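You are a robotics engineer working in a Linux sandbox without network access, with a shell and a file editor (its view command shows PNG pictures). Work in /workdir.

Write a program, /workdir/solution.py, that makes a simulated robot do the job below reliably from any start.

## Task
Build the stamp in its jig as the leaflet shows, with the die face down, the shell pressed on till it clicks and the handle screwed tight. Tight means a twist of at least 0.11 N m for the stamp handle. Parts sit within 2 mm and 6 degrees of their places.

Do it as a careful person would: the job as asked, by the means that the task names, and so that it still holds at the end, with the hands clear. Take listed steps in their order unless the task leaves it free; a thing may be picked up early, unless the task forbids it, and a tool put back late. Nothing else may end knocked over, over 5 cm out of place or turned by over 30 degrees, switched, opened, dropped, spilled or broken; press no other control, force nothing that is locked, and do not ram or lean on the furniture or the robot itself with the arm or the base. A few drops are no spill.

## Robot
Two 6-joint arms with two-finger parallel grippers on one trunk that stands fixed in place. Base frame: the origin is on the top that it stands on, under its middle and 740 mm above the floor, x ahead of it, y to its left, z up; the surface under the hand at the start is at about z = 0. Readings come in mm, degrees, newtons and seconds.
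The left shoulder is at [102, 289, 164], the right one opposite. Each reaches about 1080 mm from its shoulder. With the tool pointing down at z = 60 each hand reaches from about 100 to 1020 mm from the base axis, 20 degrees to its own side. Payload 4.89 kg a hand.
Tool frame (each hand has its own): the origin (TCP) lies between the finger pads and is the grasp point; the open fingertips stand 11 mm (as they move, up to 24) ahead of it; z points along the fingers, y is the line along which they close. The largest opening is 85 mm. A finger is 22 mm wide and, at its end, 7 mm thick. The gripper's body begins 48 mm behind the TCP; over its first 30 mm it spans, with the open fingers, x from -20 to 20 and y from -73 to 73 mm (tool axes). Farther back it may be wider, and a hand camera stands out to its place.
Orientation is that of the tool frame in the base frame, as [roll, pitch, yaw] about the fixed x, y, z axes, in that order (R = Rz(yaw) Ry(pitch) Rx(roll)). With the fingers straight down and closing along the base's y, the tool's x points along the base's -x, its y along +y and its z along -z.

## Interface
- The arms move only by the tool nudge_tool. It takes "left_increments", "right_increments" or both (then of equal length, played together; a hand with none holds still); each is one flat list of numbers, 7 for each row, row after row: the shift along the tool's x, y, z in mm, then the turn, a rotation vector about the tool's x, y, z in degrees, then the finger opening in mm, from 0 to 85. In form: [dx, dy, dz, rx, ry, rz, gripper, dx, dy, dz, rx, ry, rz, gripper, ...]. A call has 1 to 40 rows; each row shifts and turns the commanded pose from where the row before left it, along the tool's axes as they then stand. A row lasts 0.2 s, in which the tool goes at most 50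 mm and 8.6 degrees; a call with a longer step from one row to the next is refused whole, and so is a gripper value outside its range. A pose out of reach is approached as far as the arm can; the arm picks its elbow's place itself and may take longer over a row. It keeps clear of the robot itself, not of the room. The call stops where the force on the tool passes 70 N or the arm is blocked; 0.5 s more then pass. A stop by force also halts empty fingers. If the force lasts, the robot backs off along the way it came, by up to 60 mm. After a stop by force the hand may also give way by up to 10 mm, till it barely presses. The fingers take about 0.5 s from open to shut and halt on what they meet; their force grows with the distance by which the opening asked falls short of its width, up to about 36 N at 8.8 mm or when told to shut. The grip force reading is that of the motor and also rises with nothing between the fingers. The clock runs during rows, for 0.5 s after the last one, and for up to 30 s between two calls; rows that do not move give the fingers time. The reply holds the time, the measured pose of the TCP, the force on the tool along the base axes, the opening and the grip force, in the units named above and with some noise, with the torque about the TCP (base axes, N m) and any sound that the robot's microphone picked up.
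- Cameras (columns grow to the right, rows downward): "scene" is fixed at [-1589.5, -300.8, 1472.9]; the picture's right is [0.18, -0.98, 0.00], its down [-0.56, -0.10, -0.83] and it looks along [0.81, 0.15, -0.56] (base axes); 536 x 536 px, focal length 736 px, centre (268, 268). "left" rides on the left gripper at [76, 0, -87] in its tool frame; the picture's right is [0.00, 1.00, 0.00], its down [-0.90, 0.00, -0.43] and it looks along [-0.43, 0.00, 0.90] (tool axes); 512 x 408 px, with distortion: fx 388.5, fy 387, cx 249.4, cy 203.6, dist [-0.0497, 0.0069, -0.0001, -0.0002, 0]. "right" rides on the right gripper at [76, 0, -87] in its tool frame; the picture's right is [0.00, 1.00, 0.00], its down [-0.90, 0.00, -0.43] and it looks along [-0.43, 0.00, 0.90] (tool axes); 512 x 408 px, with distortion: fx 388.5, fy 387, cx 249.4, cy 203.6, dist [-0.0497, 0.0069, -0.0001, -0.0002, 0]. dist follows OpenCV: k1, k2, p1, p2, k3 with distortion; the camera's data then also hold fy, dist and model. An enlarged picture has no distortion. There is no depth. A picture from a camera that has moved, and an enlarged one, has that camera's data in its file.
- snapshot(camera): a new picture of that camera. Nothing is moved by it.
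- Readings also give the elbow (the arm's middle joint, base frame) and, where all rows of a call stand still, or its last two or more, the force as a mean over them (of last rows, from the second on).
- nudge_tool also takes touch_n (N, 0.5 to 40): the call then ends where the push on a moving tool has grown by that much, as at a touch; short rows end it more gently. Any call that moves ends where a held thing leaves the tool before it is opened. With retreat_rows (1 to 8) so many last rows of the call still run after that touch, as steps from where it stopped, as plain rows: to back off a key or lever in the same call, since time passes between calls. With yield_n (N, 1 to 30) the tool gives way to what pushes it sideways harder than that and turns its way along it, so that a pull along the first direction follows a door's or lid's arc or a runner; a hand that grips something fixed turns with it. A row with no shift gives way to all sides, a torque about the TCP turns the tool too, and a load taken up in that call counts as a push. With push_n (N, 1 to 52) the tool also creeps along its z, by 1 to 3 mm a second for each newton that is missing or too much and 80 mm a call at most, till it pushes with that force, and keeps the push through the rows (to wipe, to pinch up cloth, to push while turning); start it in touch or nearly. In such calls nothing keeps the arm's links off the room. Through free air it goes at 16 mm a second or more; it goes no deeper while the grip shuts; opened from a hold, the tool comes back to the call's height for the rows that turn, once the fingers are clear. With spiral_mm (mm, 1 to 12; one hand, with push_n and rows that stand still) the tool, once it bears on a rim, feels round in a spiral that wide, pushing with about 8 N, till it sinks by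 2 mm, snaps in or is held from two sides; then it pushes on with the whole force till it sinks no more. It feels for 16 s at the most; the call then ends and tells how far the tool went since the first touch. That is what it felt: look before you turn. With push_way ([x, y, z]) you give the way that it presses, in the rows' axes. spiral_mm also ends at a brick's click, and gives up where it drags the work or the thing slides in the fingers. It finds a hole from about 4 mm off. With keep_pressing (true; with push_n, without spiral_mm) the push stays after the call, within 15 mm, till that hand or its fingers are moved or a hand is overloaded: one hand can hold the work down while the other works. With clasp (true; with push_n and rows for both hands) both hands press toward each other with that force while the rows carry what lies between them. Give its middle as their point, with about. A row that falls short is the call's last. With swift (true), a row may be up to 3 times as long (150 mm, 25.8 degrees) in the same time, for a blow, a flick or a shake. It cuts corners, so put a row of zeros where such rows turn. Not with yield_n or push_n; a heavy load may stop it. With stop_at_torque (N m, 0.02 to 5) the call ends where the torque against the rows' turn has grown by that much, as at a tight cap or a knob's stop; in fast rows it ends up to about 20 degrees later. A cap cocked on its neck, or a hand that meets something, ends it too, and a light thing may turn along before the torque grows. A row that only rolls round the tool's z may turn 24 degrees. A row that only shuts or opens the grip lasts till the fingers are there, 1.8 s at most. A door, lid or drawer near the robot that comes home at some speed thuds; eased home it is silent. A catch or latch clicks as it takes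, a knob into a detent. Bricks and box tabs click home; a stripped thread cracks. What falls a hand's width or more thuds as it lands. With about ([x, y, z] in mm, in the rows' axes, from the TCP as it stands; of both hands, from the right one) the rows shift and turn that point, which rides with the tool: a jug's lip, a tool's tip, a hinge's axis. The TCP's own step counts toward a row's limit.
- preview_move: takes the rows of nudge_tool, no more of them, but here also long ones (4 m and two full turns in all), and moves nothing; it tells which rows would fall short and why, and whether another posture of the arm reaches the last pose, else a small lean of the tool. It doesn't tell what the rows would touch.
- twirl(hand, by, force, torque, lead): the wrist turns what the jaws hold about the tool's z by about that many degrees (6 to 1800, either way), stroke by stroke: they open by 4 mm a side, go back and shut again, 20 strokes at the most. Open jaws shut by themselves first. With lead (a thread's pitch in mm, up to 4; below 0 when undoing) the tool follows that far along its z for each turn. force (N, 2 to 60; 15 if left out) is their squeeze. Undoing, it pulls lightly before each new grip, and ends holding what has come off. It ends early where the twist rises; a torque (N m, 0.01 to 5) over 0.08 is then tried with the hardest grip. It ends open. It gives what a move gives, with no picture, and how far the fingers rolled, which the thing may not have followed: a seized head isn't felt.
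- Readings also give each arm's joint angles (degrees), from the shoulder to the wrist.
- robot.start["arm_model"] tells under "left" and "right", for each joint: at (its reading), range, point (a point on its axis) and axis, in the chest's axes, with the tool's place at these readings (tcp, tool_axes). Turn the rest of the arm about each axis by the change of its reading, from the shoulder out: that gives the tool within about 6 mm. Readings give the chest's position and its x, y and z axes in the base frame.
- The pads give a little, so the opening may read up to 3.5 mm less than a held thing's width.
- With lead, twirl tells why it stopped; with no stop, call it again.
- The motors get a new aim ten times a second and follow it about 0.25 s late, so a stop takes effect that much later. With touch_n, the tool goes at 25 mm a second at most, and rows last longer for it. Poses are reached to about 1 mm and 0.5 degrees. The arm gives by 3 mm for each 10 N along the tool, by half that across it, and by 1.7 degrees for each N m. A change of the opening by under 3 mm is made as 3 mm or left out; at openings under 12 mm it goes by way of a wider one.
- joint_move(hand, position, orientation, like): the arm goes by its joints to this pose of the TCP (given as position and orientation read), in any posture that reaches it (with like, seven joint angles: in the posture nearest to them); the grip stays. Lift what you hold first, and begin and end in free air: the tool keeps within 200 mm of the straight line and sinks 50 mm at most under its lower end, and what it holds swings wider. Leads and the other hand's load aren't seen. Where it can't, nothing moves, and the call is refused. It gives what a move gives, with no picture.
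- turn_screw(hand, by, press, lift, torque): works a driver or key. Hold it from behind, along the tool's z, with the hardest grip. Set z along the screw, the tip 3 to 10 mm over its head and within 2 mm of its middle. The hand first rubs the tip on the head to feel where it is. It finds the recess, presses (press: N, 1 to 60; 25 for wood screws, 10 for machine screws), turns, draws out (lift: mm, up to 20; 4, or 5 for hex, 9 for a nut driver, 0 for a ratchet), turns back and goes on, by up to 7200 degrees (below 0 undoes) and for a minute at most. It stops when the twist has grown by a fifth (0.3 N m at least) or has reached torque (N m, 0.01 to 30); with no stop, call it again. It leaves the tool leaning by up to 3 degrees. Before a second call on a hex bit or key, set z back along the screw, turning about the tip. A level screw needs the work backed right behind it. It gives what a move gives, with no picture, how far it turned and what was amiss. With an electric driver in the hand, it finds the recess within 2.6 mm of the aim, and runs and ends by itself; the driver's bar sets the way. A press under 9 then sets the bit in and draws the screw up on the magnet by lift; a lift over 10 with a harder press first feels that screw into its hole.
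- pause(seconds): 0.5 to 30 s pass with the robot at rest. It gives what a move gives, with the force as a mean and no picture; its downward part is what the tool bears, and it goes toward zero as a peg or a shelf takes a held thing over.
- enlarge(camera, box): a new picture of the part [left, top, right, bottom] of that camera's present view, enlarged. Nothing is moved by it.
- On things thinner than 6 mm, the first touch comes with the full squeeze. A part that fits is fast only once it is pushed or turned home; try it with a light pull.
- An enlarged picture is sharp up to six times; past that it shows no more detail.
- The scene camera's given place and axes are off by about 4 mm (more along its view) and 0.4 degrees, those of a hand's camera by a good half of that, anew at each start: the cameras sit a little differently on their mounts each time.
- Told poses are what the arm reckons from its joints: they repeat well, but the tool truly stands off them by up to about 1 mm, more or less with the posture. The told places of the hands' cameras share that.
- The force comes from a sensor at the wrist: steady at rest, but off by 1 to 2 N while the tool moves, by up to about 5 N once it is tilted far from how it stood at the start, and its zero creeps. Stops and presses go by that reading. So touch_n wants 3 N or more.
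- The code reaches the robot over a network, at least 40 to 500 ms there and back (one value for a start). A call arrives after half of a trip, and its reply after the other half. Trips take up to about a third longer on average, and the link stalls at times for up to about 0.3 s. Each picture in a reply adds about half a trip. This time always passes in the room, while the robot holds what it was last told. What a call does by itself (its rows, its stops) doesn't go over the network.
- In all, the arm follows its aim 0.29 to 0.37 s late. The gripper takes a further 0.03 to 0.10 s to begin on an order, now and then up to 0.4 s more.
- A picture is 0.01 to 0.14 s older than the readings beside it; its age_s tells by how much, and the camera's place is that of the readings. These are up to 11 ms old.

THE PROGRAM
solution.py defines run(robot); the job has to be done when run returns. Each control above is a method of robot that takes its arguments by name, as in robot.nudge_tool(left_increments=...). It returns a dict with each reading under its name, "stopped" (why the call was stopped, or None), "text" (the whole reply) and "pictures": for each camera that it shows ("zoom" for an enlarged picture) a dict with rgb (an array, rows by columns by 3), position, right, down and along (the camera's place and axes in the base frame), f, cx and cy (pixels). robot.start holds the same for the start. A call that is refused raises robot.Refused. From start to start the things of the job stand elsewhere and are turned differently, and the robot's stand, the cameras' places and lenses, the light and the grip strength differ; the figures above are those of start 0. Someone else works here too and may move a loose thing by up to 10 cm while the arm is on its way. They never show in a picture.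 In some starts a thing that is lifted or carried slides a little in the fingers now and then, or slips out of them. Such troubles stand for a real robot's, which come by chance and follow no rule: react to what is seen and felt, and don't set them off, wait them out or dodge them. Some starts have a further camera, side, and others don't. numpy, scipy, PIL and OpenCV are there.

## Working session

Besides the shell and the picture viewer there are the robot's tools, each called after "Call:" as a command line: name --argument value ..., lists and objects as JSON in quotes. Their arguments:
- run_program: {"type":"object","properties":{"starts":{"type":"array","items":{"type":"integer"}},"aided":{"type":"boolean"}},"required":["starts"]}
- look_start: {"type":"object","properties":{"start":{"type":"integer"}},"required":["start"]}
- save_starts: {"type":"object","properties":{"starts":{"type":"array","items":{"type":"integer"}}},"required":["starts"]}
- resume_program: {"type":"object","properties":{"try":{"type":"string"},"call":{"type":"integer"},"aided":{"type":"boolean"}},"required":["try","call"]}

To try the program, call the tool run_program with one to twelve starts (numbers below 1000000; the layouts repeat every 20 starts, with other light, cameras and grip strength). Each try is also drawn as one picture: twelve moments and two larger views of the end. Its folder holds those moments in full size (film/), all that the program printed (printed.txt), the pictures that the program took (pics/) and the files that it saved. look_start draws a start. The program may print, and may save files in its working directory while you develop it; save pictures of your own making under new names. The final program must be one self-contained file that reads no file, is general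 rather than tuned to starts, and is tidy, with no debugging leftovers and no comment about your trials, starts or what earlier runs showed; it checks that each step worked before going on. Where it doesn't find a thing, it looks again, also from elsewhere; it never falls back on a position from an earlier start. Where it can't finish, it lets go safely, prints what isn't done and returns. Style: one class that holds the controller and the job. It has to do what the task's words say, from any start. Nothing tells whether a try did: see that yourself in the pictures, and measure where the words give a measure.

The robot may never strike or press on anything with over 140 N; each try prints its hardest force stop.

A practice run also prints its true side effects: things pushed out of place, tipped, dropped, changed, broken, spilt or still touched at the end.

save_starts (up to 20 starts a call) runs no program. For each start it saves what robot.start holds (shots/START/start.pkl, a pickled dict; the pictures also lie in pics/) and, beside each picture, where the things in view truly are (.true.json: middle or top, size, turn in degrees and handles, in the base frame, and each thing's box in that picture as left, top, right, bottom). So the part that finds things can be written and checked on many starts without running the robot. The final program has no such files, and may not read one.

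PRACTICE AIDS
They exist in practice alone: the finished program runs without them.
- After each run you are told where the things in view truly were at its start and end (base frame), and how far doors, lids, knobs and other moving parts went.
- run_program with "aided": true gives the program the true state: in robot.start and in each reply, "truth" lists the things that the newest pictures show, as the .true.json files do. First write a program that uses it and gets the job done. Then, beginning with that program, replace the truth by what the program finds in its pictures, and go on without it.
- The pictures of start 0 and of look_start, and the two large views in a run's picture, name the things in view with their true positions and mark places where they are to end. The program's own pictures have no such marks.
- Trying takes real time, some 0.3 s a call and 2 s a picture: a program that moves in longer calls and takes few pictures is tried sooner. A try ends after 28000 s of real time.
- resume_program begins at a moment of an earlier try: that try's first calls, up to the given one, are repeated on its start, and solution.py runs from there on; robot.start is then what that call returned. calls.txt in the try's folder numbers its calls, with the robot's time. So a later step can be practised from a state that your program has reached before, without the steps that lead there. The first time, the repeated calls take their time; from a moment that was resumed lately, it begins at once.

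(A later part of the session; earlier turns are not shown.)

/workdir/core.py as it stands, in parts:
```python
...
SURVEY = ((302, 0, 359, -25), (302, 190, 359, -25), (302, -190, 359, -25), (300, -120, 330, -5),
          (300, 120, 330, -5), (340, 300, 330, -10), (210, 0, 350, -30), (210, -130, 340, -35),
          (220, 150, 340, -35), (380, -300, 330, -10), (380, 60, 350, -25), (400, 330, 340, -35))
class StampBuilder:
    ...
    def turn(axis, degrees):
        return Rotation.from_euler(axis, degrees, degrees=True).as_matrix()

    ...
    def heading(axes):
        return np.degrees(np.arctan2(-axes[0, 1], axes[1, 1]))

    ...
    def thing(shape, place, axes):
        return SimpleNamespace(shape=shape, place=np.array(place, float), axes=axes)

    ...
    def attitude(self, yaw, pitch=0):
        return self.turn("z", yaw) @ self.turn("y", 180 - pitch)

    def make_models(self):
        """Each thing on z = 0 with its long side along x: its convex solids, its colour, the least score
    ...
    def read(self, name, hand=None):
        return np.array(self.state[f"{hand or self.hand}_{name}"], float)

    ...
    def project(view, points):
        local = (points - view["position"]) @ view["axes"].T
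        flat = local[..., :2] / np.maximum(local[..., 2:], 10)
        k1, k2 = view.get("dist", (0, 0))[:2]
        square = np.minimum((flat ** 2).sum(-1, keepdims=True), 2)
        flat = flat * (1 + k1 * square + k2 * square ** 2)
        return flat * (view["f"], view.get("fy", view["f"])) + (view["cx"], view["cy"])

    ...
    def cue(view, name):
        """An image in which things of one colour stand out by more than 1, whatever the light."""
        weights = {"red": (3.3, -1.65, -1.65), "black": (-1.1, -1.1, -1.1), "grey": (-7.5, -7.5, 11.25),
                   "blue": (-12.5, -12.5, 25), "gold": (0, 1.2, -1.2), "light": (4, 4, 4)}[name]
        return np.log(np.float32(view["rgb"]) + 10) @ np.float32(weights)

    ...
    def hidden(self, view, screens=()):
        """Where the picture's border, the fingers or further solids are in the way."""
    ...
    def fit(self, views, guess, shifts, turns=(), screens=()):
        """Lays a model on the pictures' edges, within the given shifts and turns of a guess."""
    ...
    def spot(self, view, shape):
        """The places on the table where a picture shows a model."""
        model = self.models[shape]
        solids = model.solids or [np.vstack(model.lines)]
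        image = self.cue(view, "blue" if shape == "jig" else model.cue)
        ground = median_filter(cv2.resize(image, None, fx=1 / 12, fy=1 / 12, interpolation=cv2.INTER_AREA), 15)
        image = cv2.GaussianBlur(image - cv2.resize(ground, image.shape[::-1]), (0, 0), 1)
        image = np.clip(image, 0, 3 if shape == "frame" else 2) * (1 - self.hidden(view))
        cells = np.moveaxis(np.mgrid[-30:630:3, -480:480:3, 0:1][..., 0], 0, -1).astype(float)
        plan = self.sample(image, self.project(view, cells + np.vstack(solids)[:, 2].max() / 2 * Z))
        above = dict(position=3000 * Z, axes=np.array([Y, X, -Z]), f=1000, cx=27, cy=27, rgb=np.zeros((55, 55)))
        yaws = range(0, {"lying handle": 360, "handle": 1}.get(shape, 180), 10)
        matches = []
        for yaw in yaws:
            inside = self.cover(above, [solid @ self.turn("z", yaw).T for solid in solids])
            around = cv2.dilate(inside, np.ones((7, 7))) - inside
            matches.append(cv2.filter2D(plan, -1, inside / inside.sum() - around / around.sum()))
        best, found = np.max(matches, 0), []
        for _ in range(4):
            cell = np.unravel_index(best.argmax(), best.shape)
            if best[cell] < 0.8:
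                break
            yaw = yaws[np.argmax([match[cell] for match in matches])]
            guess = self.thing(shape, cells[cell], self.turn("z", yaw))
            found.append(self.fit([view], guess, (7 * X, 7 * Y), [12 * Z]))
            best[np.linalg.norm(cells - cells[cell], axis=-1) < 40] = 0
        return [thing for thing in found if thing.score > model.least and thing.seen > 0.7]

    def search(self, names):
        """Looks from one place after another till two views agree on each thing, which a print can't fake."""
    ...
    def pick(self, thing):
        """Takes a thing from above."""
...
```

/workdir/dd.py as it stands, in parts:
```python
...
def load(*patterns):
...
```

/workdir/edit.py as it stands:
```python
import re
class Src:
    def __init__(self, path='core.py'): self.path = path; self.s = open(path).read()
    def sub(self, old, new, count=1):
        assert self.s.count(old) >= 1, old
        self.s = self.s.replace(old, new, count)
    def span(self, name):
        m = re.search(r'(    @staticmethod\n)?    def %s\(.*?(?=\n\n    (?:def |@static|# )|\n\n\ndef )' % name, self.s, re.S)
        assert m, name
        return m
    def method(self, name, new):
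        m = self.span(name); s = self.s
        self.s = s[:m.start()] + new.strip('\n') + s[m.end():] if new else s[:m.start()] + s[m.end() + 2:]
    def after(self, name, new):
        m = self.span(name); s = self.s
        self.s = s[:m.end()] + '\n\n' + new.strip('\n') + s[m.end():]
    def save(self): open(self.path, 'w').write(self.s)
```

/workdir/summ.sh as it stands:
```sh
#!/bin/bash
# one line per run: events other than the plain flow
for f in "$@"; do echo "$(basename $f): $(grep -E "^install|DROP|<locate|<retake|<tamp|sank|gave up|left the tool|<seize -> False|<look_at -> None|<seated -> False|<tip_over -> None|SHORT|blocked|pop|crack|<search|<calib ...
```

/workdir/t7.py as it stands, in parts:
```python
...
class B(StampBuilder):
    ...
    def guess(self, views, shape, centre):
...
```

Call:
run_program --starts '[400,401,403,407,408,409,410,411,414,418,419,415]' --aided true

```text
start 400: the program ran to its end; ended at 673 s after 285 calls; force stops 0; side effects: none; picture: runs/050_start400/film.png
truly, at the start (base frame, mm): stamp frame middle [397.0, 38.0, 8.0], turned -32.0 degrees; stamp die middle [400.0, 161.0, 5.0], turned -108.0 degrees; ink felt middle [212.0, 164.0, 5.0], turned -149.0 degrees; stamp shell middle [213.0, -141.0, 14.0], turned -159.0 degrees; stamp handle middle [164.0, 83.0, 14.0], turned 84.0 degrees; leaflet middle [571.0, 75.0, 133.0], turned -87.0 degrees; pack of photo paper middle [612.0, 607.0, 39.0], turned -93.0 degrees; pack of photo paper middle [610.0, 610.0, 13.0], turned -86.0 degrees
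truly, at the end (base frame, mm): stamp frame middle [291.0, 50.0, 20.0], turned -90.0 degrees; stamp die middle [291.0, 51.0, 17.0], turned -90.0 degrees; ink felt middle [291.0, 51.0, 27.0], turned -90.0 degrees; stamp shell middle [291.0, 50.0, 33.0], turned -90.0 degrees; stamp handle middle [291.0, 50.0, 66.0], turned 89.0 degrees; leaflet middle [571.0, 75.0, 133.0], turned -87.0 degrees
The stamp is built.

start 401: the program ran to its end; ended at 652 s after 289 calls; force stops 0; side effects: none; picture: runs/050_start401/film.png
truly, at the start (base frame, mm): stamp handle middle [463.0, 25.0, 14.0], turned -35.0 degrees; leaflet middle [630.0, 107.0, 133.0], turned -88.0 degrees; pack of photo paper middle [662.0, 557.0, 39.0], turned -93.0 degrees; pack of photo paper middle [660.0, 560.0, 13.0], turned -86.0 degrees
truly, at the end (base frame, mm): stamp frame middle [340.0, 0.0, 20.0], turned -90.0 degrees; stamp shell middle [340.0, 0.0, 33.0], turned -90.0 degrees; stamp handle middle [340.0, 0.0, 66.0], turned -59.0 degrees; leaflet middle [630.0, 107.0, 133.0], turned -88.0 degrees
The stamp is built.

start 403: the program ran to its end; ended at 827 s after 439 calls; force stops 0; side effects: none; picture: runs/050_start403/film.png
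truly, at the start (base frame, mm): leaflet middle [544.0, -32.0, 133.0], turned -88.0 degrees; box of label rolls middle [600.0, -600.0, 31.0], turned -97.0 degrees
truly, at the end (base frame, mm): stamp frame middle [240.0, -50.0, 20.0], turned 89.0 degrees; stamp shell middle [240.0, -50.0, 33.0], turned 89.0 degrees; stamp handle middle [240.0, -50.0, 66.0], turned 123.0 degrees; leaflet middle [546.0, -33.0, 133.0], turned -88.0 degrees
The stamp is built.

start 407: the program ran to its end; ended at 655 s after 297 calls; force stops 0; side effects: none; picture: runs/050_start407/film.png
truly, at the start (base frame, mm): stamp frame middle [293.0, -92.0, 8.0], turned -22.0 degrees; stamp die middle [313.0, 197.0, 5.0], turned -15.0 degrees; ink felt middle [437.0, 344.0, 5.0], turned 114.0 degrees; stamp shell middle [404.0, 208.0, 14.0], turned -130.0 degrees; stamp handle middle [362.0, -110.0, 14.0], turned 170.0 degrees; pack of photo paper middle [662.0, 657.0, 39.0], turned -93.0 degrees; pack of photo paper middle [660.0, 660.0, 13.0], turned -86.0 degrees; leaflet middle [633.0, 218.0, 133.0], turned -80.0 degrees
truly, at the end (base frame, mm): stamp frame middle [341.0, 100.0, 20.0], turned -90.0 degrees; stamp die middle [341.0, 100.0, 17.0], turned -90.0 degrees; ink felt middle [341.0, 100.0, 27.0], turned 90.0 degrees; stamp shell middle [341.0, 100.0, 33.0], turned -90.0 degrees; stamp handle middle [341.0, 100.0, 66.0], turned -78.0 degrees; leaflet middle [633.0, 218.0, 133.0], turned -80.0 degrees
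The stamp is built.

start 408: the program ran to its end; ended at 896 s after 392 calls; force stops 0; side effects: none; picture: runs/050_start408/film.png
truly, at the start (base frame, mm): stamp frame middle [287.0, 76.0, 8.0], turned -22.0 degrees; stamp die middle [382.0, 69.0, 5.0], turned -30.0 degrees; ink felt middle [326.0, 143.0, 5.0], turned 154.0 degrees; stamp shell middle [466.0, 17.0, 14.0], turned 171.0 degrees; stamp handle middle [262.0, -160.0, 14.0], turned -12.0 degrees; leaflet middle [638.0, -168.0, 133.0], turned -90.0 degrees; pack of photo paper middle [662.0, 507.0, 39.0], turned -93.0 degrees; pack of photo paper middle [660.0, 510.0, 13.0], turned -86.0 degrees
truly, at the end (base frame, mm): stamp frame middle [341.0, -50.0, 20.0], turned -90.0 degrees; stamp die middle [341.0, -50.0, 17.0], turned -90.0 degrees; ink felt middle [341.0, -50.0, 27.0], turned 90.0 degrees; stamp shell middle [341.0, -50.0, 33.0], turned 90.0 degrees; stamp handle middle [341.0, -50.0, 66.0], turned -79.0 degrees; leaflet middle [638.0, -168.0, 133.0], turned -90.0 degrees
The stamp is built.

start 409: the program ran to its end; ended at 596 s after 293 calls; force stops 0; side effects: none; picture: runs/050_start409/film.png
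truly, at the start (base frame, mm): stamp frame middle [337.0, 129.0, 8.0], turned -83.0 degrees; stamp die middle [185.0, 45.0, 5.0], turned 167.0 degrees; ink felt middle [467.0, 110.0, 5.0], turned -78.0 degrees; stamp shell middle [370.0, -154.0, 14.0], turned -42.0 degrees; stamp handle middle [235.0, -47.0, 14.0], turned -82.0 degrees; leaflet middle [648.0, 33.0, 133.0], turned -90.0 degrees; box of label rolls middle [700.0, -550.0, 31.0], turned -97.0 degrees; pack of photo paper middle [662.0, 557.0, 39.0], turned -93.0 degrees
truly, at the end (base frame, mm): stamp frame middle [340.0, 0.0, 20.0], turned -90.0 degrees; stamp die middle [340.0, -1.0, 17.0], turned 90.0 degrees; ink felt middle [340.0, 0.0, 27.0], turned -90.0 degrees; stamp shell middle [340.0, 0.0, 33.0], turned -90.0 degrees; stamp handle middle [340.0, 0.0, 66.0], turned -78.0 degrees; leaflet middle [648.0, 33.0, 133.0], turned -90.0 degrees
The stamp is built.

start 410: the program ran to its end; ended at 445 s after 273 calls; force stops 0; side effects: none; picture: runs/050_start410/film.png
truly, at the start (base frame, mm): stamp frame middle [312.0, -225.0, 8.0], turned -56.0 degrees; stamp die middle [472.0, 160.0, 5.0], turned 12.0 degrees; ink felt middle [220.0, 219.0, 5.0], turned 6.0 degrees; stamp shell middle [221.0, -193.0, 14.0], turned 121.0 degrees; stamp handle middle [395.0, -274.0, 14.0], turned -30.0 degrees; box of label rolls middle [700.0, -650.0, 31.0], turned -97.0 degrees; leaflet middle [605.0, -134.0, 133.0], turned -85.0 degrees
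truly, at the end (base frame, mm): stamp frame middle [340.0, -100.0, 20.0], turned -90.0 degrees; stamp die middle [533.0, 107.0, 5.0], turned 12.0 degrees; ink felt middle [220.0, 219.0, 5.0], turned 6.0 degrees; stamp shell middle [221.0, -193.0, 14.0], turned 121.0 degrees; stamp handle middle [480.0, -266.0, 14.0], turned -30.0 degrees; leaflet middle [609.0, -133.0, 133.0], turned -85.0 degrees
Not done: die, felt, shell, handle (the die is nowhere to be seen).

start 411: the program ran to its end; ended at 750 s after 330 calls; force stops 0; side effects: none; picture: runs/050_start411/film.png
truly, at the start (base frame, mm): leaflet middle [503.0, -134.0, 133.0], turned -91.0 degrees; pack of photo paper middle [562.0, 557.0, 39.0], turned -93.0 degrees; pack of photo paper middle [560.0, 560.0, 13.0], turned -86.0 degrees; box of label rolls middle [600.0, -550.0, 31.0], turned -97.0 degrees
truly, at the end (base frame, mm): stamp frame middle [240.0, 0.0, 20.0], turned 89.0 degrees; stamp shell middle [240.0, 0.0, 33.0], turned -91.0 degrees; stamp handle middle [240.0, 0.0, 66.0], turned 113.0 degrees; leaflet middle [503.0, -134.0, 133.0], turned -91.0 degrees
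The stamp is built.

start 414: the program ran to its end; ended at 639 s after 343 calls; force stops 0; side effects: none; picture: runs/050_start414/film.png
truly, at the start (base frame, mm): stamp frame middle [470.0, 98.0, 8.0], turned 113.0 degrees; stamp die middle [238.0, 66.0, 5.0], turned 71.0 degrees; ink felt middle [243.0, 304.0, 5.0], turned -9.0 degrees; stamp shell middle [471.0, -72.0, 14.0], turned -43.0 degrees; stamp handle middle [307.0, -117.0, 14.0], turned -164.0 degrees; leaflet middle [641.0, -117.0, 133.0], turned -85.0 degrees; pack of photo paper middle [662.0, 557.0, 39.0], turned -93.0 degrees; pack of photo paper middle [660.0, 560.0, 13.0], turned -86.0 degrees
truly, at the end (base frame, mm): stamp frame middle [340.0, 0.0, 20.0], turned 89.0 degrees; stamp die middle [340.0, 0.0, 17.0], turned 89.0 degrees; ink felt middle [340.0, 0.0, 27.0], turned -91.0 degrees; stamp shell middle [340.0, 0.0, 33.0], turned -91.0 degrees; stamp handle middle [340.0, 0.0, 66.0], turned -73.0 degrees; leaflet middle [641.0, -117.0, 133.0], turned -85.0 degrees
The stamp is built.

start 418: the program ran to its end; ended at 691 s after 363 calls; force stops 0; side effects: none; picture: runs/050_start418/film.png
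truly, at the start (base frame, mm): stamp frame middle [266.0, 71.0, 8.0], turned -22.0 degrees; stamp die middle [363.0, 229.0, 5.0], turned 127.0 degrees; ink felt middle [395.0, -126.0, 5.0], turned -38.0 degrees; stamp shell middle [419.0, -268.0, 14.0], turned -33.0 degrees; stamp handle middle [239.0, -133.0, 14.0], turned 11.0 degrees; leaflet middle [586.0, -3.0, 133.0], turned -87.0 degrees; box of label rolls middle [700.0, -550.0, 31.0], turned -97.0 degrees
truly, at the end (base frame, mm): stamp frame middle [340.0, 0.0, 20.0], turned -91.0 degrees; stamp die middle [340.0, 0.0, 17.0], turned 89.0 degrees; ink felt middle [340.0, 0.0, 27.0], turned -91.0 degrees; stamp shell middle [340.0, 0.0, 33.0], turned -91.0 degrees; stamp handle middle [340.0, 0.0, 66.0], turned -66.0 degrees; leaflet middle [587.0, -1.0, 133.0], turned -86.0 degrees
The stamp is built.

start 419: the program ran to its end; ended at 732 s after 332 calls; force stops 0; side effects: none; picture: runs/050_start419/film.png
truly, at the start (base frame, mm): stamp frame middle [199.0, -54.0, 8.0], turned 31.0 degrees; stamp die middle [294.0, 357.0, 5.0], turned -14.0 degrees; ink felt middle [473.0, 7.0, 5.0], turned 136.0 degrees; stamp shell middle [418.0, 151.0, 14.0], turned 13.0 degrees; stamp handle middle [334.0, -204.0, 14.0], turned 36.0 degrees; leaflet middle [648.0, -105.0, 133.0], turned -84.0 degrees; pack of photo paper middle [662.0, 557.0, 39.0], turned -93.0 degrees; pack of photo paper middle [660.0, 560.0, 13.0], turned -86.0 degrees
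truly, at the end (base frame, mm): stamp frame middle [340.0, 0.0, 20.0], turned 90.0 degrees; stamp shell middle [340.0, 0.0, 33.0], turned 90.0 degrees; stamp handle middle [340.0, 0.0, 66.0], turned -76.0 degrees; leaflet middle [648.0, -105.0, 133.0], turned -84.0 degrees
The stamp is built.

start 415: the program ran to its end; ended at 788 s after 353 calls; force stops 0; side effects: none; picture: runs/050_start415/film.png
truly, at the start (base frame, mm): stamp frame middle [354.0, 30.0, 8.0], turned -160.0 degrees; stamp die middle [179.0, 76.0, 5.0], turned -39.0 degrees; ink felt middle [304.0, -190.0, 5.0], turned 17.0 degrees; stamp shell middle [238.0, -261.0, 14.0], turned 78.0 degrees; stamp handle middle [111.0, -52.0, 14.0], turned 150.0 degrees; leaflet middle [514.0, -130.0, 133.0], turned -92.0 degrees; box of label rolls middle [600.0, -650.0, 31.0], turned -97.0 degrees
truly, at the end (base frame, mm): stamp frame middle [240.0, -100.0, 20.0], turned -91.0 degrees; stamp die middle [240.0, -100.0, 17.0], turned -91.0 degrees; ink felt middle [240.0, -100.0, 27.0], turned 89.0 degrees; stamp shell middle [240.0, -100.0, 33.0], turned 89.0 degrees; stamp handle middle [240.0, -100.0, 66.0], turned 111.0 degrees; leaflet middle [514.0, -130.0, 133.0], turned -92.0 degrees
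The stamp is built.
```

```bash
cd /workdir && cp final_041.py solution.py && ./summ.sh runs/050_* | cut -c1-300; grep -H LAID runs/050_*/log.txt | cut -c10-140
```

```text
050_start400: s cal s |fr s |di |fe |sh slip |ha 
050_start401: s cal s miss |fr s cal |di |fe |sh |ha 
050_start403: s cal s |fr s slip cF L0 |di slip cF x L38 slip cF L0 |fe |sh |ha cal 
050_start407: s cal s gone |fr s |di |fe |sh |ha 
050_start408: s cal s |fr s |di |fe |sh cal |ha slip cF tipfail L85 
050_start409: s cal s miss |fr s |di |fe cal |sh |ha 
050_start410: s cal s |fr s |di s Lnone Lnone cal s Lnone Lnone 
050_start411: s cal s cal |fr s |di |fe |sh slip |ha 
050_start414: s cal s |fr s cal |di |fe |sh slip |ha 
050_start415: s cal s |fr s |di |fe |sh cal slip |ha 
050_start418: s cal s |fr s gone L0 |di |fe |sh spiral |ha 
050_start419: s cal s |fr s |di cal |fe |sh slip |ha 
start403/log.txt:LAID felt right [415.0, -89.0, 25.0, 58.0] leaflet [544.0, -32.0, 133.0] -> [546.0, -33.0, 133.0]
start403/log.txt:LAID die right [353.0, 180.0, 26.0, -15.0] leaflet [544.0, -32.0, 133.0] -> [546.0, -33.0, 133.0]
start408/log.txt:LAID shell right [520.0, 78.0, 24.0, 81.0] leaflet [638.0, -168.0, 133.0] -> [638.0, -168.0, 133.0]
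start408/log.txt:LAID die right [431.0, 121.0, 27.0, 61.0] leaflet [638.0, -168.0, 133.0] -> [638.0, -168.0, 133.0]
start409/log.txt:LAID felt right [517.0, 50.0, 25.0, 12.0] leaflet [648.0, 33.0, 133.0] -> [648.0, 33.0, 133.0]
start410/log.txt:LAID die right [533.0, 107.0, 30.0, -78.0] leaflet [605.0, -134.0, 133.0] -> [609.0, -133.0, 133.0]
start410/log.txt:LAID handle right [482.0, -252.0, 31.0, 81.0] leaflet [605.0, -134.0, 133.0] -> [609.0, -133.0, 133.0]
start411/log.txt:LAID die left [510.0, 326.0, 25.0, 58.0] leaflet [503.0, -134.0, 133.0] -> [503.0, -134.0, 133.0]
start411/log.txt:LAID handle left [312.0, -204.0, 31.0, -18.0] leaflet [503.0, -134.0, 133.0] -> [503.0, -134.0, 133.0]
start414/log.txt:LAID frame right [532.0, 154.0, 30.0, 23.0] leaflet [641.0, -117.0, 133.0] -> [641.0, -117.0, 133.0]
start415/log.txt:LAID felt right [371.0, -156.0, 25.0, -73.0] leaflet [514.0, -130.0, 133.0] -> [514.0, -130.0, 133.0]
start418/log.txt:LAID shell right [509.0, -265.0, 24.0, 56.0] leaflet [586.0, -3.0, 133.0] -> [586.0, -3.0, 133.0]
start418/log.txt:LAID felt right [457.0, -60.0, 25.0, 52.0] leaflet [586.0, -3.0, 133.0] -> [586.0, -3.0, 133.0]
start419/log.txt:LAID shell right [502.0, 127.0, 24.0, -78.0] leaflet [648.0, -105.0, 133.0] -> [648.0, -105.0, 133.0]
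```

```bash
cd /workdir && awk '/^install\(frame/{p=1} p' runs/050_start410/log.txt | grep -E "spot <shape=die|^ *search|^ *locate|pose" | cut -c1-170; python - <<'E'
import json,glob,cv2,numpy as np
d='/workdir/runs/050_start410/pics/'
fs=[f for f in sorted(glob.glob(d+'*_right.json')) if json.load(open(f))['position'][2]>380]
out=[]
for f in fs[-12:]:
    j=json.load(open(f)); im=cv2.imread(f[:-4]+'png')
    l=(np.array([533,107,5])-j['position'])@np.array([j['right'],j['down'],j['along']]).T
    u=l[:2]/l[2]*j['f']+(j['cx'],j['cy']); cv2.circle(im,tuple(int(v) for v in u),34,(0,255,0),1)
    cv2.putText(im,str([round(v) for v in j['position']]),(4,20),0,.6,(0,0,255),2); out.append(cv2.resize(im,(420,335)))
while len(out)<12: out.append(out[0]*0)
cv2.imwrite('/workdir/t.png',np.vstack([np.hstack(out[i:i+4]) for i in (0,4,8)]))
E
```

```text
  search([frame,die,felt,shell,handle]) t=135.4 #72
    ! nudge_tool #120 stopped in row 25 (right hand): the force on the tool changed by as much as was asked; the commanded pose now   [340.8, -99.7, 41.5] F [0.3, -0.2, 0
      ! nudge_tool #126 stopped in row 16 (right hand): the force on the tool changed by as much as was asked; the commanded pose now   [340.6, -99.5, 50.0] F [-0.1, 0.4,
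  search([die,felt,shell,handle]) t=215.7 #127
  locate(die,[340.8,-99.7,41.5]) t=259.6 #163
    pose <shape=die place=[330.6,-100.3,12.6] score=0.31 yaw=-128.1 tilt=84>
    pose <shape=die place=[317.8,-100,14] score=0.31 yaw=47.9 tilt=96>
    pose <shape=die place=[317.8,-100,13.9] score=0.31 yaw=-129.9 tilt=96>
    pose <shape=die place=[330.6,-100.3,12.7] score=0.31 yaw=51.8 tilt=84>
    pose <shape=die place=[335.2,-93,23.8] score=0.27 yaw=-5.5 tilt=76>
    pose <shape=die place=[322.7,-91.9,26.8] score=0.27 yaw=174.2 tilt=104>
  locate(die,[340.4,-99.8,0,-89.9,0]) t=275.7 #178
    pose <shape=die place=[317.4,-99.9,13.9] score=0.32 yaw=-111.7 tilt=97>
    pose <shape=die place=[330.2,-100.2,12.4] score=0.32 yaw=61.5 tilt=83>
    pose <shape=die place=[330.2,-100.3,12.4] score=0.31 yaw=57.2 tilt=83>
    pose <shape=die place=[317.4,-100.2,13.9] score=0.31 yaw=-129.1 tilt=96>
    pose <shape=die place=[330.2,-100.2,12.4] score=0.32 yaw=-121.2 tilt=83>
    pose <shape=die place=[317.4,-100.1,13.8] score=0.32 yaw=56.9 tilt=97>
  search([die,felt,shell,handle]) t=342.6 #205
    spot <shape=die place=[532.5,107.5,0] score=0.97 yaw=12.2> from [534,111,0] true [533,107,5] y12.0 t0 #219
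    spot <shape=die place=[534.4,98.7,0] score=0.84 yaw=18.8> from [534,96,0] true [533,107,5] y12.0 t0 #240
  locate(die,[340.8,-99.7,41.5]) t=395.5 #242
    pose <shape=die place=[331,-100.5,12.2] score=0.31 yaw=-122 tilt=83>
    pose <shape=die place=[318.2,-100.4,13.6] score=0.31 yaw=38.7 tilt=96>
    pose <shape=die place=[318.3,-100.3,13.4] score=0.31 yaw=39.1 tilt=96>
    pose <shape=die place=[331.1,-100.8,12.2] score=0.31 yaw=-141.4 tilt=84>
    pose <shape=die place=[330.8,-99.8,12] score=0.32 yaw=85.7 tilt=83>
    pose <shape=die place=[318,-99.7,13.5] score=0.32 yaw=-90.1 tilt=97>
  locate(die,[340.6,-99.9,0,-89.9,0]) t=411.6 #257
    pose <shape=die place=[318.1,-100.3,14.1] score=0.32 yaw=-87.2 tilt=97>
    pose <shape=die place=[330.9,-100.4,12.5] score=0.32 yaw=90 tilt=83>
    pose <shape=die place=[330.9,-100.4,12.5] score=0.32 yaw=89.4 tilt=83>
    pose <shape=die place=[318,-100.4,14.1] score=0.32 yaw=-88 tilt=97>
    pose <shape=die place=[318,-100.3,14.1] score=0.32 yaw=93.5 tilt=97>
    pose <shape=die place=[330.8,-100.4,12.5] score=0.32 yaw=-90.9 tilt=83>
```

View /workdir/t.png

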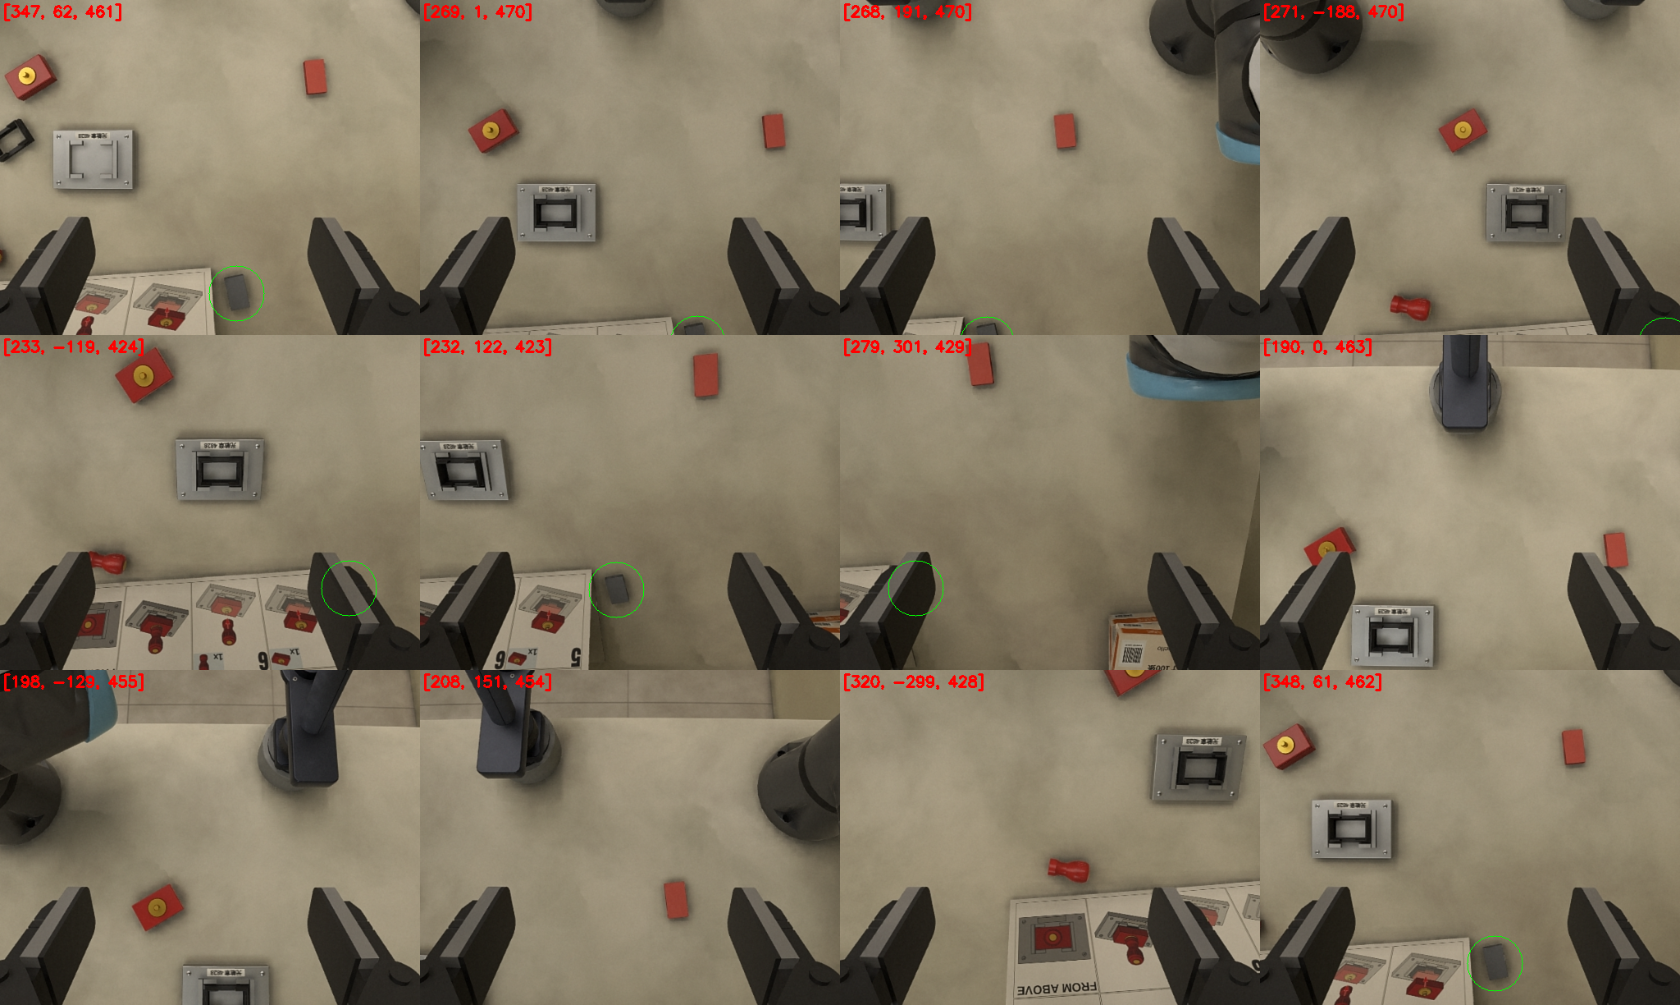

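```bash
cd /workdir && cat > t9.py <<'E'
import json,glob,cv2,numpy as np,sys,importlib
import core
from core import *
b=StampBuilder.__new__(StampBuilder); b.models=b.make_models(); b.spread=qmc.Sobol(6,seed=0).random(4096)*2-1
def load(f):
    j=json.load(open(f)); v=dict(j,rgb=cv2.imread(f[:-4]+'png')[...,::-1].copy()); v['position']=np.array(j['position'])
    v['axes']=A=np.array([j['right'],j['down'],j['along']])
    C=np.array([[0,1,0],[-.9,0,-.43],[-.43,0,.9]]); C/=np.linalg.norm(C,axis=1)[:,None]
    T=A.T@C; v['tool']=(v['position']-T@[76,0,-87],T); v['opening']=85
    return v
if __name__=='__main__':
  out=[]
  for f in sorted(glob.glob('runs/050_start410/pics/*t.json')):
    v=load(f)
    if v['position'][2]<380 or '000' in f: continue
    for P in ([533,107,5],[472,160,5]):
        if (P[0]==472)!=(int(f.split('/')[-1][:3])<50): continue
        u=b.project(v,np.array(P,float))
        if not(10<u[0]<500 and 10<u[1]<398) or b.hidden(v)[int(u[1]),int(u[0])]: continue
        im=b.cue(v,'grey'); g=median_filter(cv2.resize(im,None,fx=1/12,fy=1/12,interpolation=cv2.INTER_AREA),15); d=im-cv2.resize(g,im.shape[::-1])
        r=b.fit([v],b.thing('die',(P[0],P[1],0),b.turn('z',12)),(7*X,7*Y),[12*Z])
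        x,y=int(u[0]),int(u[1])
        print(f[-14:],v['position'].round(),'contrast',d[y-4:y+5,x-4:x+5].mean().round(2),'fit',round(r.score,2),round(r.seen,2),r.place.round(1),'spot',[(t.place.round(),round(t.score,2)) for t in b.spot(v,'die')],v['rgb'][y-4:y+5,x-4:x+5].mean((0,1)).round(),v['rgb'][y-50:y-40,x-4:x+5].mean((0,1)).round())
        out.append(cv2.resize(np.uint8(np.clip(d*50+100,0,255)),(420,335)))
  cv2.imwrite('t.png',np.hstack(out[-4:]))
E
python t9.py
```

```text
009_right.json [270.   1. 471.] contrast 2.68 fit 0.86 0.94 [472.1 159.    0. ] spot [(array([472., 159.,   0.]), np.float64(0.86))] [73. 71. 65.] [64. 58. 47.]
012_right.json [270. 191. 470.] contrast 3.79 fit 0.99 1.0 [470.9 160.1   0. ] spot [(array([471., 160.,   0.]), np.float64(0.99))] [65. 63. 58.] [122. 111.  89.]
035_right.json [271.   2. 470.] contrast 2.51 fit 0.88 0.89 [471.9 159.1   0. ] spot [(array([472., 159.,   0.]), np.float64(0.88))] [69. 66. 61.] [54. 49. 40.]
039_right.json [270. 190. 470.] contrast 3.82 fit 0.98 1.0 [470.8 160.4   0. ] spot [(array([471., 160.,   0.]), np.float64(0.98))] [69. 67. 62.] [131. 119.  95.]
046_right.json [ 232. -119.  424.] contrast 3.78 fit 0.99 0.76 [473.  159.7   0. ] spot [(array([473., 160.,   0.]), np.float64(0.99))] [72. 69. 64.] [132. 120.  96.]
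109_right.json [231. 121. 424.] contrast 3.96 fit 0.97 1.0 [531.8 108.1   0. ] spot [] [65. 62. 58.] [129. 118.  95.]
129_right.json [347.  62. 461.] contrast 3.79 fit 0.98 1.0 [532.  107.3   0. ] spot [] [77. 75. 70.] [148. 136. 110.]
170_right.json [232. 122. 423.] contrast 3.87 fit 0.98 1.0 [531.5 107.8   0. ] spot [] [62. 60. 55.] [125. 114.  91.]
190_right.json [348.  61. 462.] contrast 3.85 fit 0.98 1.0 [531.6 107.4   0. ] spot [] [69. 67. 62.] [133. 122.  98.]
/254_left.json [233. 119. 424.] contrast 3.76 fit 0.96 1.0 [533.1 107.1   0. ] spot [(array([533., 107.,   0.]), np.float64(0.96))] [74. 72. 66.] [145. 133. 106.]
/276_left.json [348. -62. 461.] contrast 2.92 fit 0.98 0.53 [532.3 105.    0. ] spot [] [82. 79. 73.] [56. 52. 44.]
```

View /workdir/t.png

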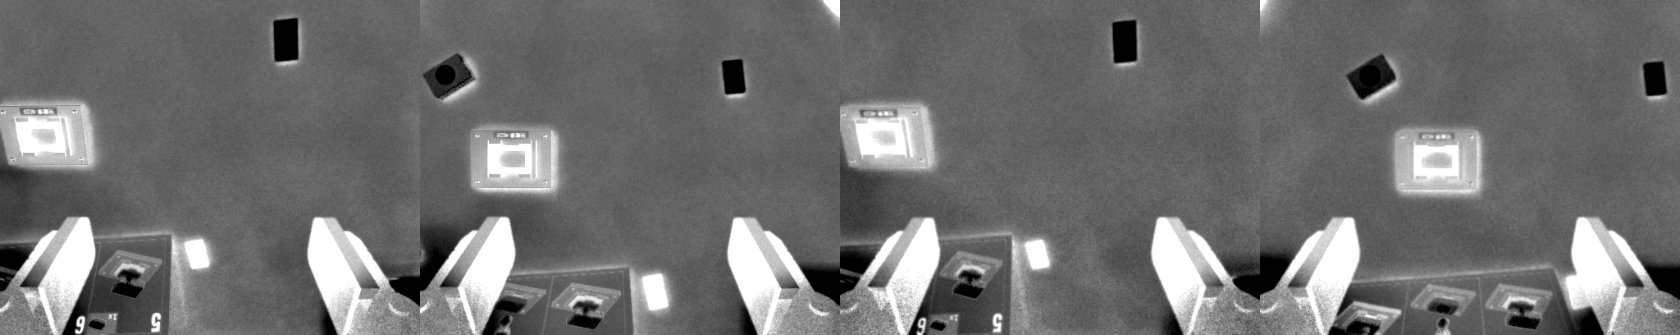

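```bash
cd /workdir && cat > t10.py <<'E'
from t9 import *
fit0=b.fit
def fit(views,guess,*a,**k):
    r=fit0(views,guess,*a,**k); print('   guess',guess.place,round(b.heading(guess.axes)),'->',r.place.round(1),round(b.heading(r.axes)),round(r.score,2),round(r.seen,2)); return r
b.fit=fit
for n in ('109_right','129_right','170_right','190_right','254_left'):
    print(n); b.spot(load(f'runs/050_start410/pics/{n}.json'),'die')
E
python t10.py
```

```text
109_right
   guess [519.  96.   0.] 100 -> [525.   96.2   0. ] 105 0.51 1.0
129_right
   guess [ 303. -204.    0.] 40 -> [ 307.3 -206.8    0. ] 35 0.52 1.0
   guess [522.  96.   0.] 100 -> [524.1  95.4   0. ] 100 0.58 1.0
170_right
   guess [519.  93.   0.] 100 -> [523.9  95.9   0. ] 103 0.5 1.0
190_right
   guess [519.  96.   0.] 100 -> [523.1  95.2   0. ] 97 0.6 1.0
254_left
   guess [534. 108.   0.] 10 -> [533.1 107.1   0. ] 12 0.96 1.0
```

```bash
cd /workdir && nproc && cat > t11.py <<'E'
import re,os,inspect,textwrap,collections
from t9 import *
from multiprocessing import Pool
cv2.setNumThreads(1)
LAY=collections.defaultdict(dict)
for f in sorted(glob.glob('runs/03[0-9]_*/log.txt')+glob.glob('runs/042_*/log.txt')):
    k=int(f.split('start')[1].split('/')[0])%20
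    for line in open(f):
        if 'pick(' in line: break
        m=re.search(r'spot <shape=([a-z ]+) place=\[([-\d.]+),([-\d.]+),0\].*true \[([-\d]+),([-\d]+)',line)
        if m and np.hypot(float(m[2])-float(m[4]),float(m[3])-float(m[5]))<20: LAY[k].setdefault(m[1],[]).append((float(m[2]),float(m[3])))
LAY={k:{n:np.median(v,0) for n,v in d.items()} for k,d in LAY.items()}
jobs=[]
for d in sorted(glob.glob('runs/03[09]_*')+glob.glob('runs/04[012]_*')):
    k=int(d.split('start')[1])%20; zooms=0
    for f in sorted(glob.glob(d+'/pics/*.json')):
        if 'zoom' in f: zooms+=1
        if zooms>4: break
        if f.endswith('_right.json') and '/000_' not in f and zooms==4: jobs.append((f,LAY[k]))
jobs+=[(f'runs/050_start410/pics/{n}.json',dict(die=(533,107))) for n in ('109_right','129_right','170_right','190_right')]
src=textwrap.dedent(inspect.getsource(StampBuilder.spot))
def variant(*subs):
    s=src
    for a,c in subs: assert a in s,a; s=s.replace(a,c)
    g=dict(vars(core)); exec(s,g); return g['spot']
CL='3 if shape == "frame" else 2'
V={'now':variant(),'clip3':variant((CL,'3')),'clip4':variant((CL,'4')),'clip3n6':variant((CL,'3'),('range(4)','range(6)'))}
def work(job):
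    f,lay=job; v=load(f); hid=cv2.dilate(b.hidden(v),np.ones((31,31))); out=[]
    for shape,P in lay.items():
        u=b.project(v,np.r_[P,8.]); vis=0<u[0]<511 and 0<u[1]<407 and not hid[int(u[1]),int(u[0])]
        for name,fn in V.items():
            r=fn(b,v,shape); ok=[np.hypot(*(t.place[:2]-P))<7 for t in r]
            out.append((shape,name,bool(vis),any(ok),len(ok)-sum(ok),f))
    return out
if __name__=='__main__':
    print(len(jobs))
    with Pool(os.cpu_count()) as p: R=sum(p.map(work,jobs,4),[])
    for shape in sorted({r[0] for r in R}):
        print(shape,*[f"| {n}: {sum(r[3] for r in R if r[:3]==(shape,n,True))}/{sum(r[:3]==(shape,n,True) for r in R)} +{sum(r[3] for r in R if r[:3]==(shape,n,False))} false {sum(r[4] for r in R if r[:2]==(shape,n))}" for n in V])
    import pickle; pickle.dump(R,open('t11.pkl','wb'))
E
time OMP_NUM_THREADS=1 OPENBLAS_NUM_THREADS=1 python t11.py
```

```text
2
259
Still running in the background as job /tmp/bash_jobs.1000/32f30fea4e56 (pid 11682).
```

```bash
cat /tmp/bash_jobs.1000/32f30fea4e56/stdout; cd /workdir; python - <<'E'
import pickle
R=pickle.load(open('t11.pkl','rb'))
for n in ('now','clip3','clip4'): print(n,[(r[0],r[5][5:18],r[5][-14:-11]) for r in R if r[1]==n and r[2] and not r[3]][:40])
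E
```

```text
2
259
die | now: 150/155 +14 false 4 | clip3: 154/155 +14 false 4 | clip4: 154/155 +14 false 2 | clip3n6: 154/155 +14 false 4
felt | now: 137/137 +10 false 2 | clip3: 137/137 +10 false 2 | clip4: 137/137 +10 false 2 | clip3n6: 137/137 +10 false 2
frame | now: 184/185 +4 false 1 | clip3: 184/185 +4 false 1 | clip4: 184/185 +4 false 1 | clip3n6: 184/185 +4 false 1
handle | now: 6/27 +0 false 0 | clip3: 5/27 +0 false 0 | clip4: 5/27 +0 false 0 | clip3n6: 5/27 +0 false 0
lying handle | now: 153/154 +8 false 0 | clip3: 153/154 +8 false 0 | clip4: 153/154 +7 false 0 | clip3n6: 153/154 +8 false 0
shell | now: 159/160 +13 false 0 | clip3: 159/160 +12 false 0 | clip4: 159/160 +12 false 0 | clip3n6: 159/160 +13 false 0
now [('die', '030_start0/pi', '043'), ('handle', '030_start11/p', '032'), ('handle', '030_start11/p', '043'), ('handle', '030_start12/p', '035'), ('handle', '030_start12/p', '046'), ('lying handle', '030_start14/p', '032'), ('handle', '030_start19/p', '043'), ('handle', '039_start51/p', '031'), ('handle', '039_start51/p', '042'), ('handle', '039_start52/p', '035'), ('handle', '039_start52/p', '046'), ('handle', '040_start1005', '032'), ('handle', '040_start1005', '040'), ('shell', '040_start1010', '035'), ('handle', '040_start1011', '031'), ('handle', '040_start1011', '039'), ('handle', '040_start1011', '042'), ('frame', '041_start1012', '047'), ('handle', '041_start1012', '047'), ('handle', '041_start1019', '051'), ('handle', '042_start1011', '032'), ('handle', '042_start1011', '040'), ('handle', '042_start1011', '043'), ('handle', '042_start7125', '032'), ('handle', '042_start7125', '040'), ('die', '050_start410/', '109'), ('die', '050_start410/', '129'), ('die', '050_start410/', '170'), ('die', '050_start410/', '190')]
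clip3 [('die', '030_start0/pi', '043'), ('handle', '030_start11/p', '032'), ('handle', '030_start11/p', '043'), ('handle', '030_start12/p', '035'), ('handle', '030_start12/p', '046'), ('lying handle', '030_start14/p', '032'), ('handle', '030_start19/p', '043'), ('handle', '039_start51/p', '031'), ('handle', '039_start51/p', '039'), ('handle', '039_start51/p', '042'), ('handle', '039_start52/p', '035'), ('handle', '039_start52/p', '046'), ('handle', '040_start1005', '032'), ('handle', '040_start1005', '040'), ('shell', '040_start1010', '035'), ('handle', '040_start1011', '031'), ('handle', '040_start1011', '039'), ('handle', '040_start1011', '042'), ('frame', '041_start1012', '047'), ('handle', '041_start1012', '047'), ('handle', '041_start1019', '051'), ('handle', '042_start1011', '032'), ('handle', '042_start1011', '040'), ('handle', '042_start1011', '043'), ('handle', '042_start7125', '032'), ('handle', '042_start7125', '040')]
clip4 [('die', '030_start0/pi', '043'), ('handle', '030_start11/p', '032'), ('handle', '030_start11/p', '043'), ('handle', '030_start12/p', '035'), ('handle', '030_start12/p', '046'), ('lying handle', '030_start14/p', '032'), ('handle', '030_start19/p', '043'), ('handle', '039_start51/p', '031'), ('handle', '039_start51/p', '039'), ('handle', '039_start51/p', '042'), ('handle', '039_start52/p', '035'), ('handle', '039_start52/p', '046'), ('handle', '040_start1005', '032'), ('handle', '040_start1005', '040'), ('shell', '040_start1010', '035'), ('handle', '040_start1011', '031'), ('handle', '040_start1011', '039'), ('handle', '040_start1011', '042'), ('frame', '041_start1012', '047'), ('handle', '041_start1012', '047'), ('handle', '041_start1019', '051'), ('handle', '042_start1011', '032'), ('handle', '042_start1011', '040'), ('handle', '042_start1011',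 '043'), ('handle', '042_start7125', '032'), ('handle', '042_start7125', '040')]
```

```bash
cd /workdir && cat > t12.py <<'E'
from t9 import *
import inspect,textwrap
src=textwrap.dedent(inspect.getsource(StampBuilder.spot)); g=dict(vars(core)); exec(src.replace('3 if shape == "frame" else 2','3'),g)
n=[0,0,0]
for d in sorted(glob.glob('runs/04[012]_*'))+sorted(glob.glob('runs/039_*')):
    for f in sorted(glob.glob(d+'/pics/*_right.json'))[1:3]:
        v=load(f); a,c=b.spot(v,'jig'),g['spot'](b,v,'jig'); n[0]+=1; n[1]+=len(a); n[2]+=len(c)
        if len(a)!=len(c): print(f,len(a),len(c))
print(n)
E
cat > t13.py <<'E'
from t9 import *
v0=load('runs/050_start410/pics/109_right.json'); hid=cv2.dilate(b.hidden(v0),np.ones((45,45)))
C=np.array([[0,1,0],[-.9,0,-.43],[-.43,0,.9]]); C/=np.linalg.norm(C,axis=1)[:,None]
xs,ys=np.arange(40,600,40),np.arange(440,-441,-40)
def cov(S):
    out=np.zeros((len(xs),len(ys)),int)
    for x,y,z,p in S:
        T=b.attitude(0,p); v=dict(v0,position=np.array([x,y,z])+T@[76,0,-87],axes=C@T.T)
        u=b.project(v,np.array([[(a,c,5.) for c in ys] for a in xs])); ok=(u[...,0]>0)&(u[...,0]<511)&(u[...,1]>0)&(u[...,1]<407)
        u=np.clip(u,0,(511,407)).astype(int); out+=ok&(hid[u[...,1],u[...,0]]==0)
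    return out
def show(S):
    o=cov(S); print('    ',' '.join(f'{y//10:3d}' for y in ys))
    for x,r in list(zip(xs,o))[::-1]: print(f'{x:4d}',' '.join(f'{c:3d}' for c in r))
show(SURVEY[:-1])
show(SURVEY[:-1]+((380,-100,340,-15),(380,190,340,-15),(380,-210,340,-15),(360,0,330,-5)))
E
python t12.py; python t13.py
```

```text
[96, 82, 82]
      44  40  36  32  28  24  20  16  12   8   4   0  -4  -8 -12 -16 -20 -24 -28 -32 -36 -40 -44
 560   0   1   1   1   1   2   3   2   2   2   2   3   2   2   1   1   2   2   1   1   1   1   0
 520   0   1   1   1   1   2   2   2   2   2   2   3   2   1   1   1   2   2   1   1   1   1   0
 480   0   1   1   2   2   3   3   3   4   4   3   4   4   3   3   2   3   3   2   2   1   1   0
 440   0   2   1   1   2   3   3   4   4   4   4   4   4   4   4   3   3   3   2   1   1   1   1
 400   1   2   2   3   3   3   3   5   6   6   5   4   5   5   5   3   4   3   3   2   2   1   1
 360   1   1   2   3   4   4   4   4   7   7   5   5   6   7   7   4   4   3   3   2   2   1   1
 320   2   1   2   4   5   5   5   5   8   9   6   6   6   9   8   5   5   4   3   3   2   1   2
 280   2   2   3   4   5   6   6   6   8   9   8   7   8   9   7   6   6   5   3   3   3   2   2
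 240   2   2   3   4   5   6   6   6   8   9   8   7   8   8   6   5   5   4   2   2   1   1   1
 200   1   1   2   3   5   6   5   5   7   8   8   7   8   8   6   5   5   5   2   2   1   1   1
 160   1   2   2   3   5   5   5   5   6   6   6   7   7   7   5   5   5   4   1   1   2   1   1
 120   1   2   2   2   4   4   4   4   5   6   6   6   6   6   5   4   4   4   2   2   2   2   1
  80   2   2   2   2   4   4   4   5   5   6   6   6   6   6   5   4   4   4   2   2   2   2   1
  40   1   1   1   1   2   2   2   3   3   3   3   3   3   3   3   2   2   2   1   1   1   1   0
      44  40  36  32  28  24  20  16  12   8   4   0  -4  -8 -12 -16 -20 -24 -28 -32 -36 -40 -44
 560   0   1   1   1   2   3   4   3   4   4   3   5   4   4   4   3   4   3   2   2   1   1   0
 520   0   1   1   1   2   3   3   3   4   4   3   5   4   3   4   3   4   3   2   2   1   1   0
 480   0   1   1   3   4   5   5   5   6   6   4   6   6   6   6   5   6   5   3   3   1   1   0
 440   1   3   2   2   3   5   5   7   7   7   8   8   8   7   7   6   6   6   4   3   3   2   2
 400   2   3   3   4   4   5   5   8   9   9   9   8   9   8   8   6   7   6   5   4   4   2   2
 360   2   2   3   4   5   6   6   7  10  10   9   9  10  10  10   7   7   6   5   4   3   2   2
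 320   3   2   3   5   6   7   7   8  11  12  10  10  10  12  11   8   8   6   5   5   3   2   3
 280   3   3   4   5   6   8   8   9  11  12  12  11  12  12  10   9   9   7   5   5   4   3   3
 240   3   3   4   5   6   7   7   8  10  11  11  10  11  10   8   7   7   6   4   4   2   2   2
 200   1   1   2   3   5   6   5   5   7   8   8   7   8   8   6   5   5   5   2   2   1   1   1
 160   1   2   2   3   5   5   5   5   6   6   6   7   7   7   5   5   5   4   1   1   2   1   1
 120   1   2   2   2   4   4   4   4   5   6   6   6   6   6   5   4   4   4   2   2   2   2   1
  80   2   2   2   2   4   4   4   5   5   6   6   6   6   6   5   4   4   4   2   2   2   2   1
  40   1   1   1   1   2   2   2   3   3   3   3   3   3   3   3   2   2   2   1   1   1   1   0
```

```bash
cd /workdir && cat > e51.py <<'E'
from edit import Src
s = Src()
s.sub('np.clip(image, 0, 3 if shape == "frame" else 2)', 'np.clip(image, 0, 3)')
s.sub('''(380, 60, 350, -25), (400, 330, 340, -35))''', '''(380, 60, 350, -25), (380, 200, 340, -15),
          (380, -100, 340, -15), (380, -210, 340, -15), (360, -350, 330, -5), (380, -390, 340, -15))''')
s.save()
E
python e51.py; sed -i '/^show(SURVEY/d' t13.py; echo 'show(SURVEY)' >> t13.py; python t13.py | head -6
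python - <<'E'
s=open('/workdir/ahead.py').read()
open('/workdir/ahead.py','w').write(s)
E
(cat core.py; echo "SEED = 1"; cat ahead.py dev.py) > solution.py
```

```text
      44  40  36  32  28  24  20  16  12   8   4   0  -4  -8 -12 -16 -20 -24 -28 -32 -36 -40 -44
 560   0   1   1   2   2   3   4   3   3   3   2   4   3   3   3   3   4   4   4   4   3   3   2
 520   0   1   1   2   2   3   3   3   3   3   2   4   3   2   3   3   4   4   4   4   3   3   2
 480   0   1   1   3   3   4   4   4   5   5   3   5   5   6   6   5   6   5   5   5   3   3   2
 440   1   3   2   2   3   4   4   6   6   6   7   7   7   7   8   7   7   7   6   5   5   4   4
 400   2   3   3   4   4   4   4   7   8   8   8   7   8   8   9   7   8   7   7   6   6   4   4
```

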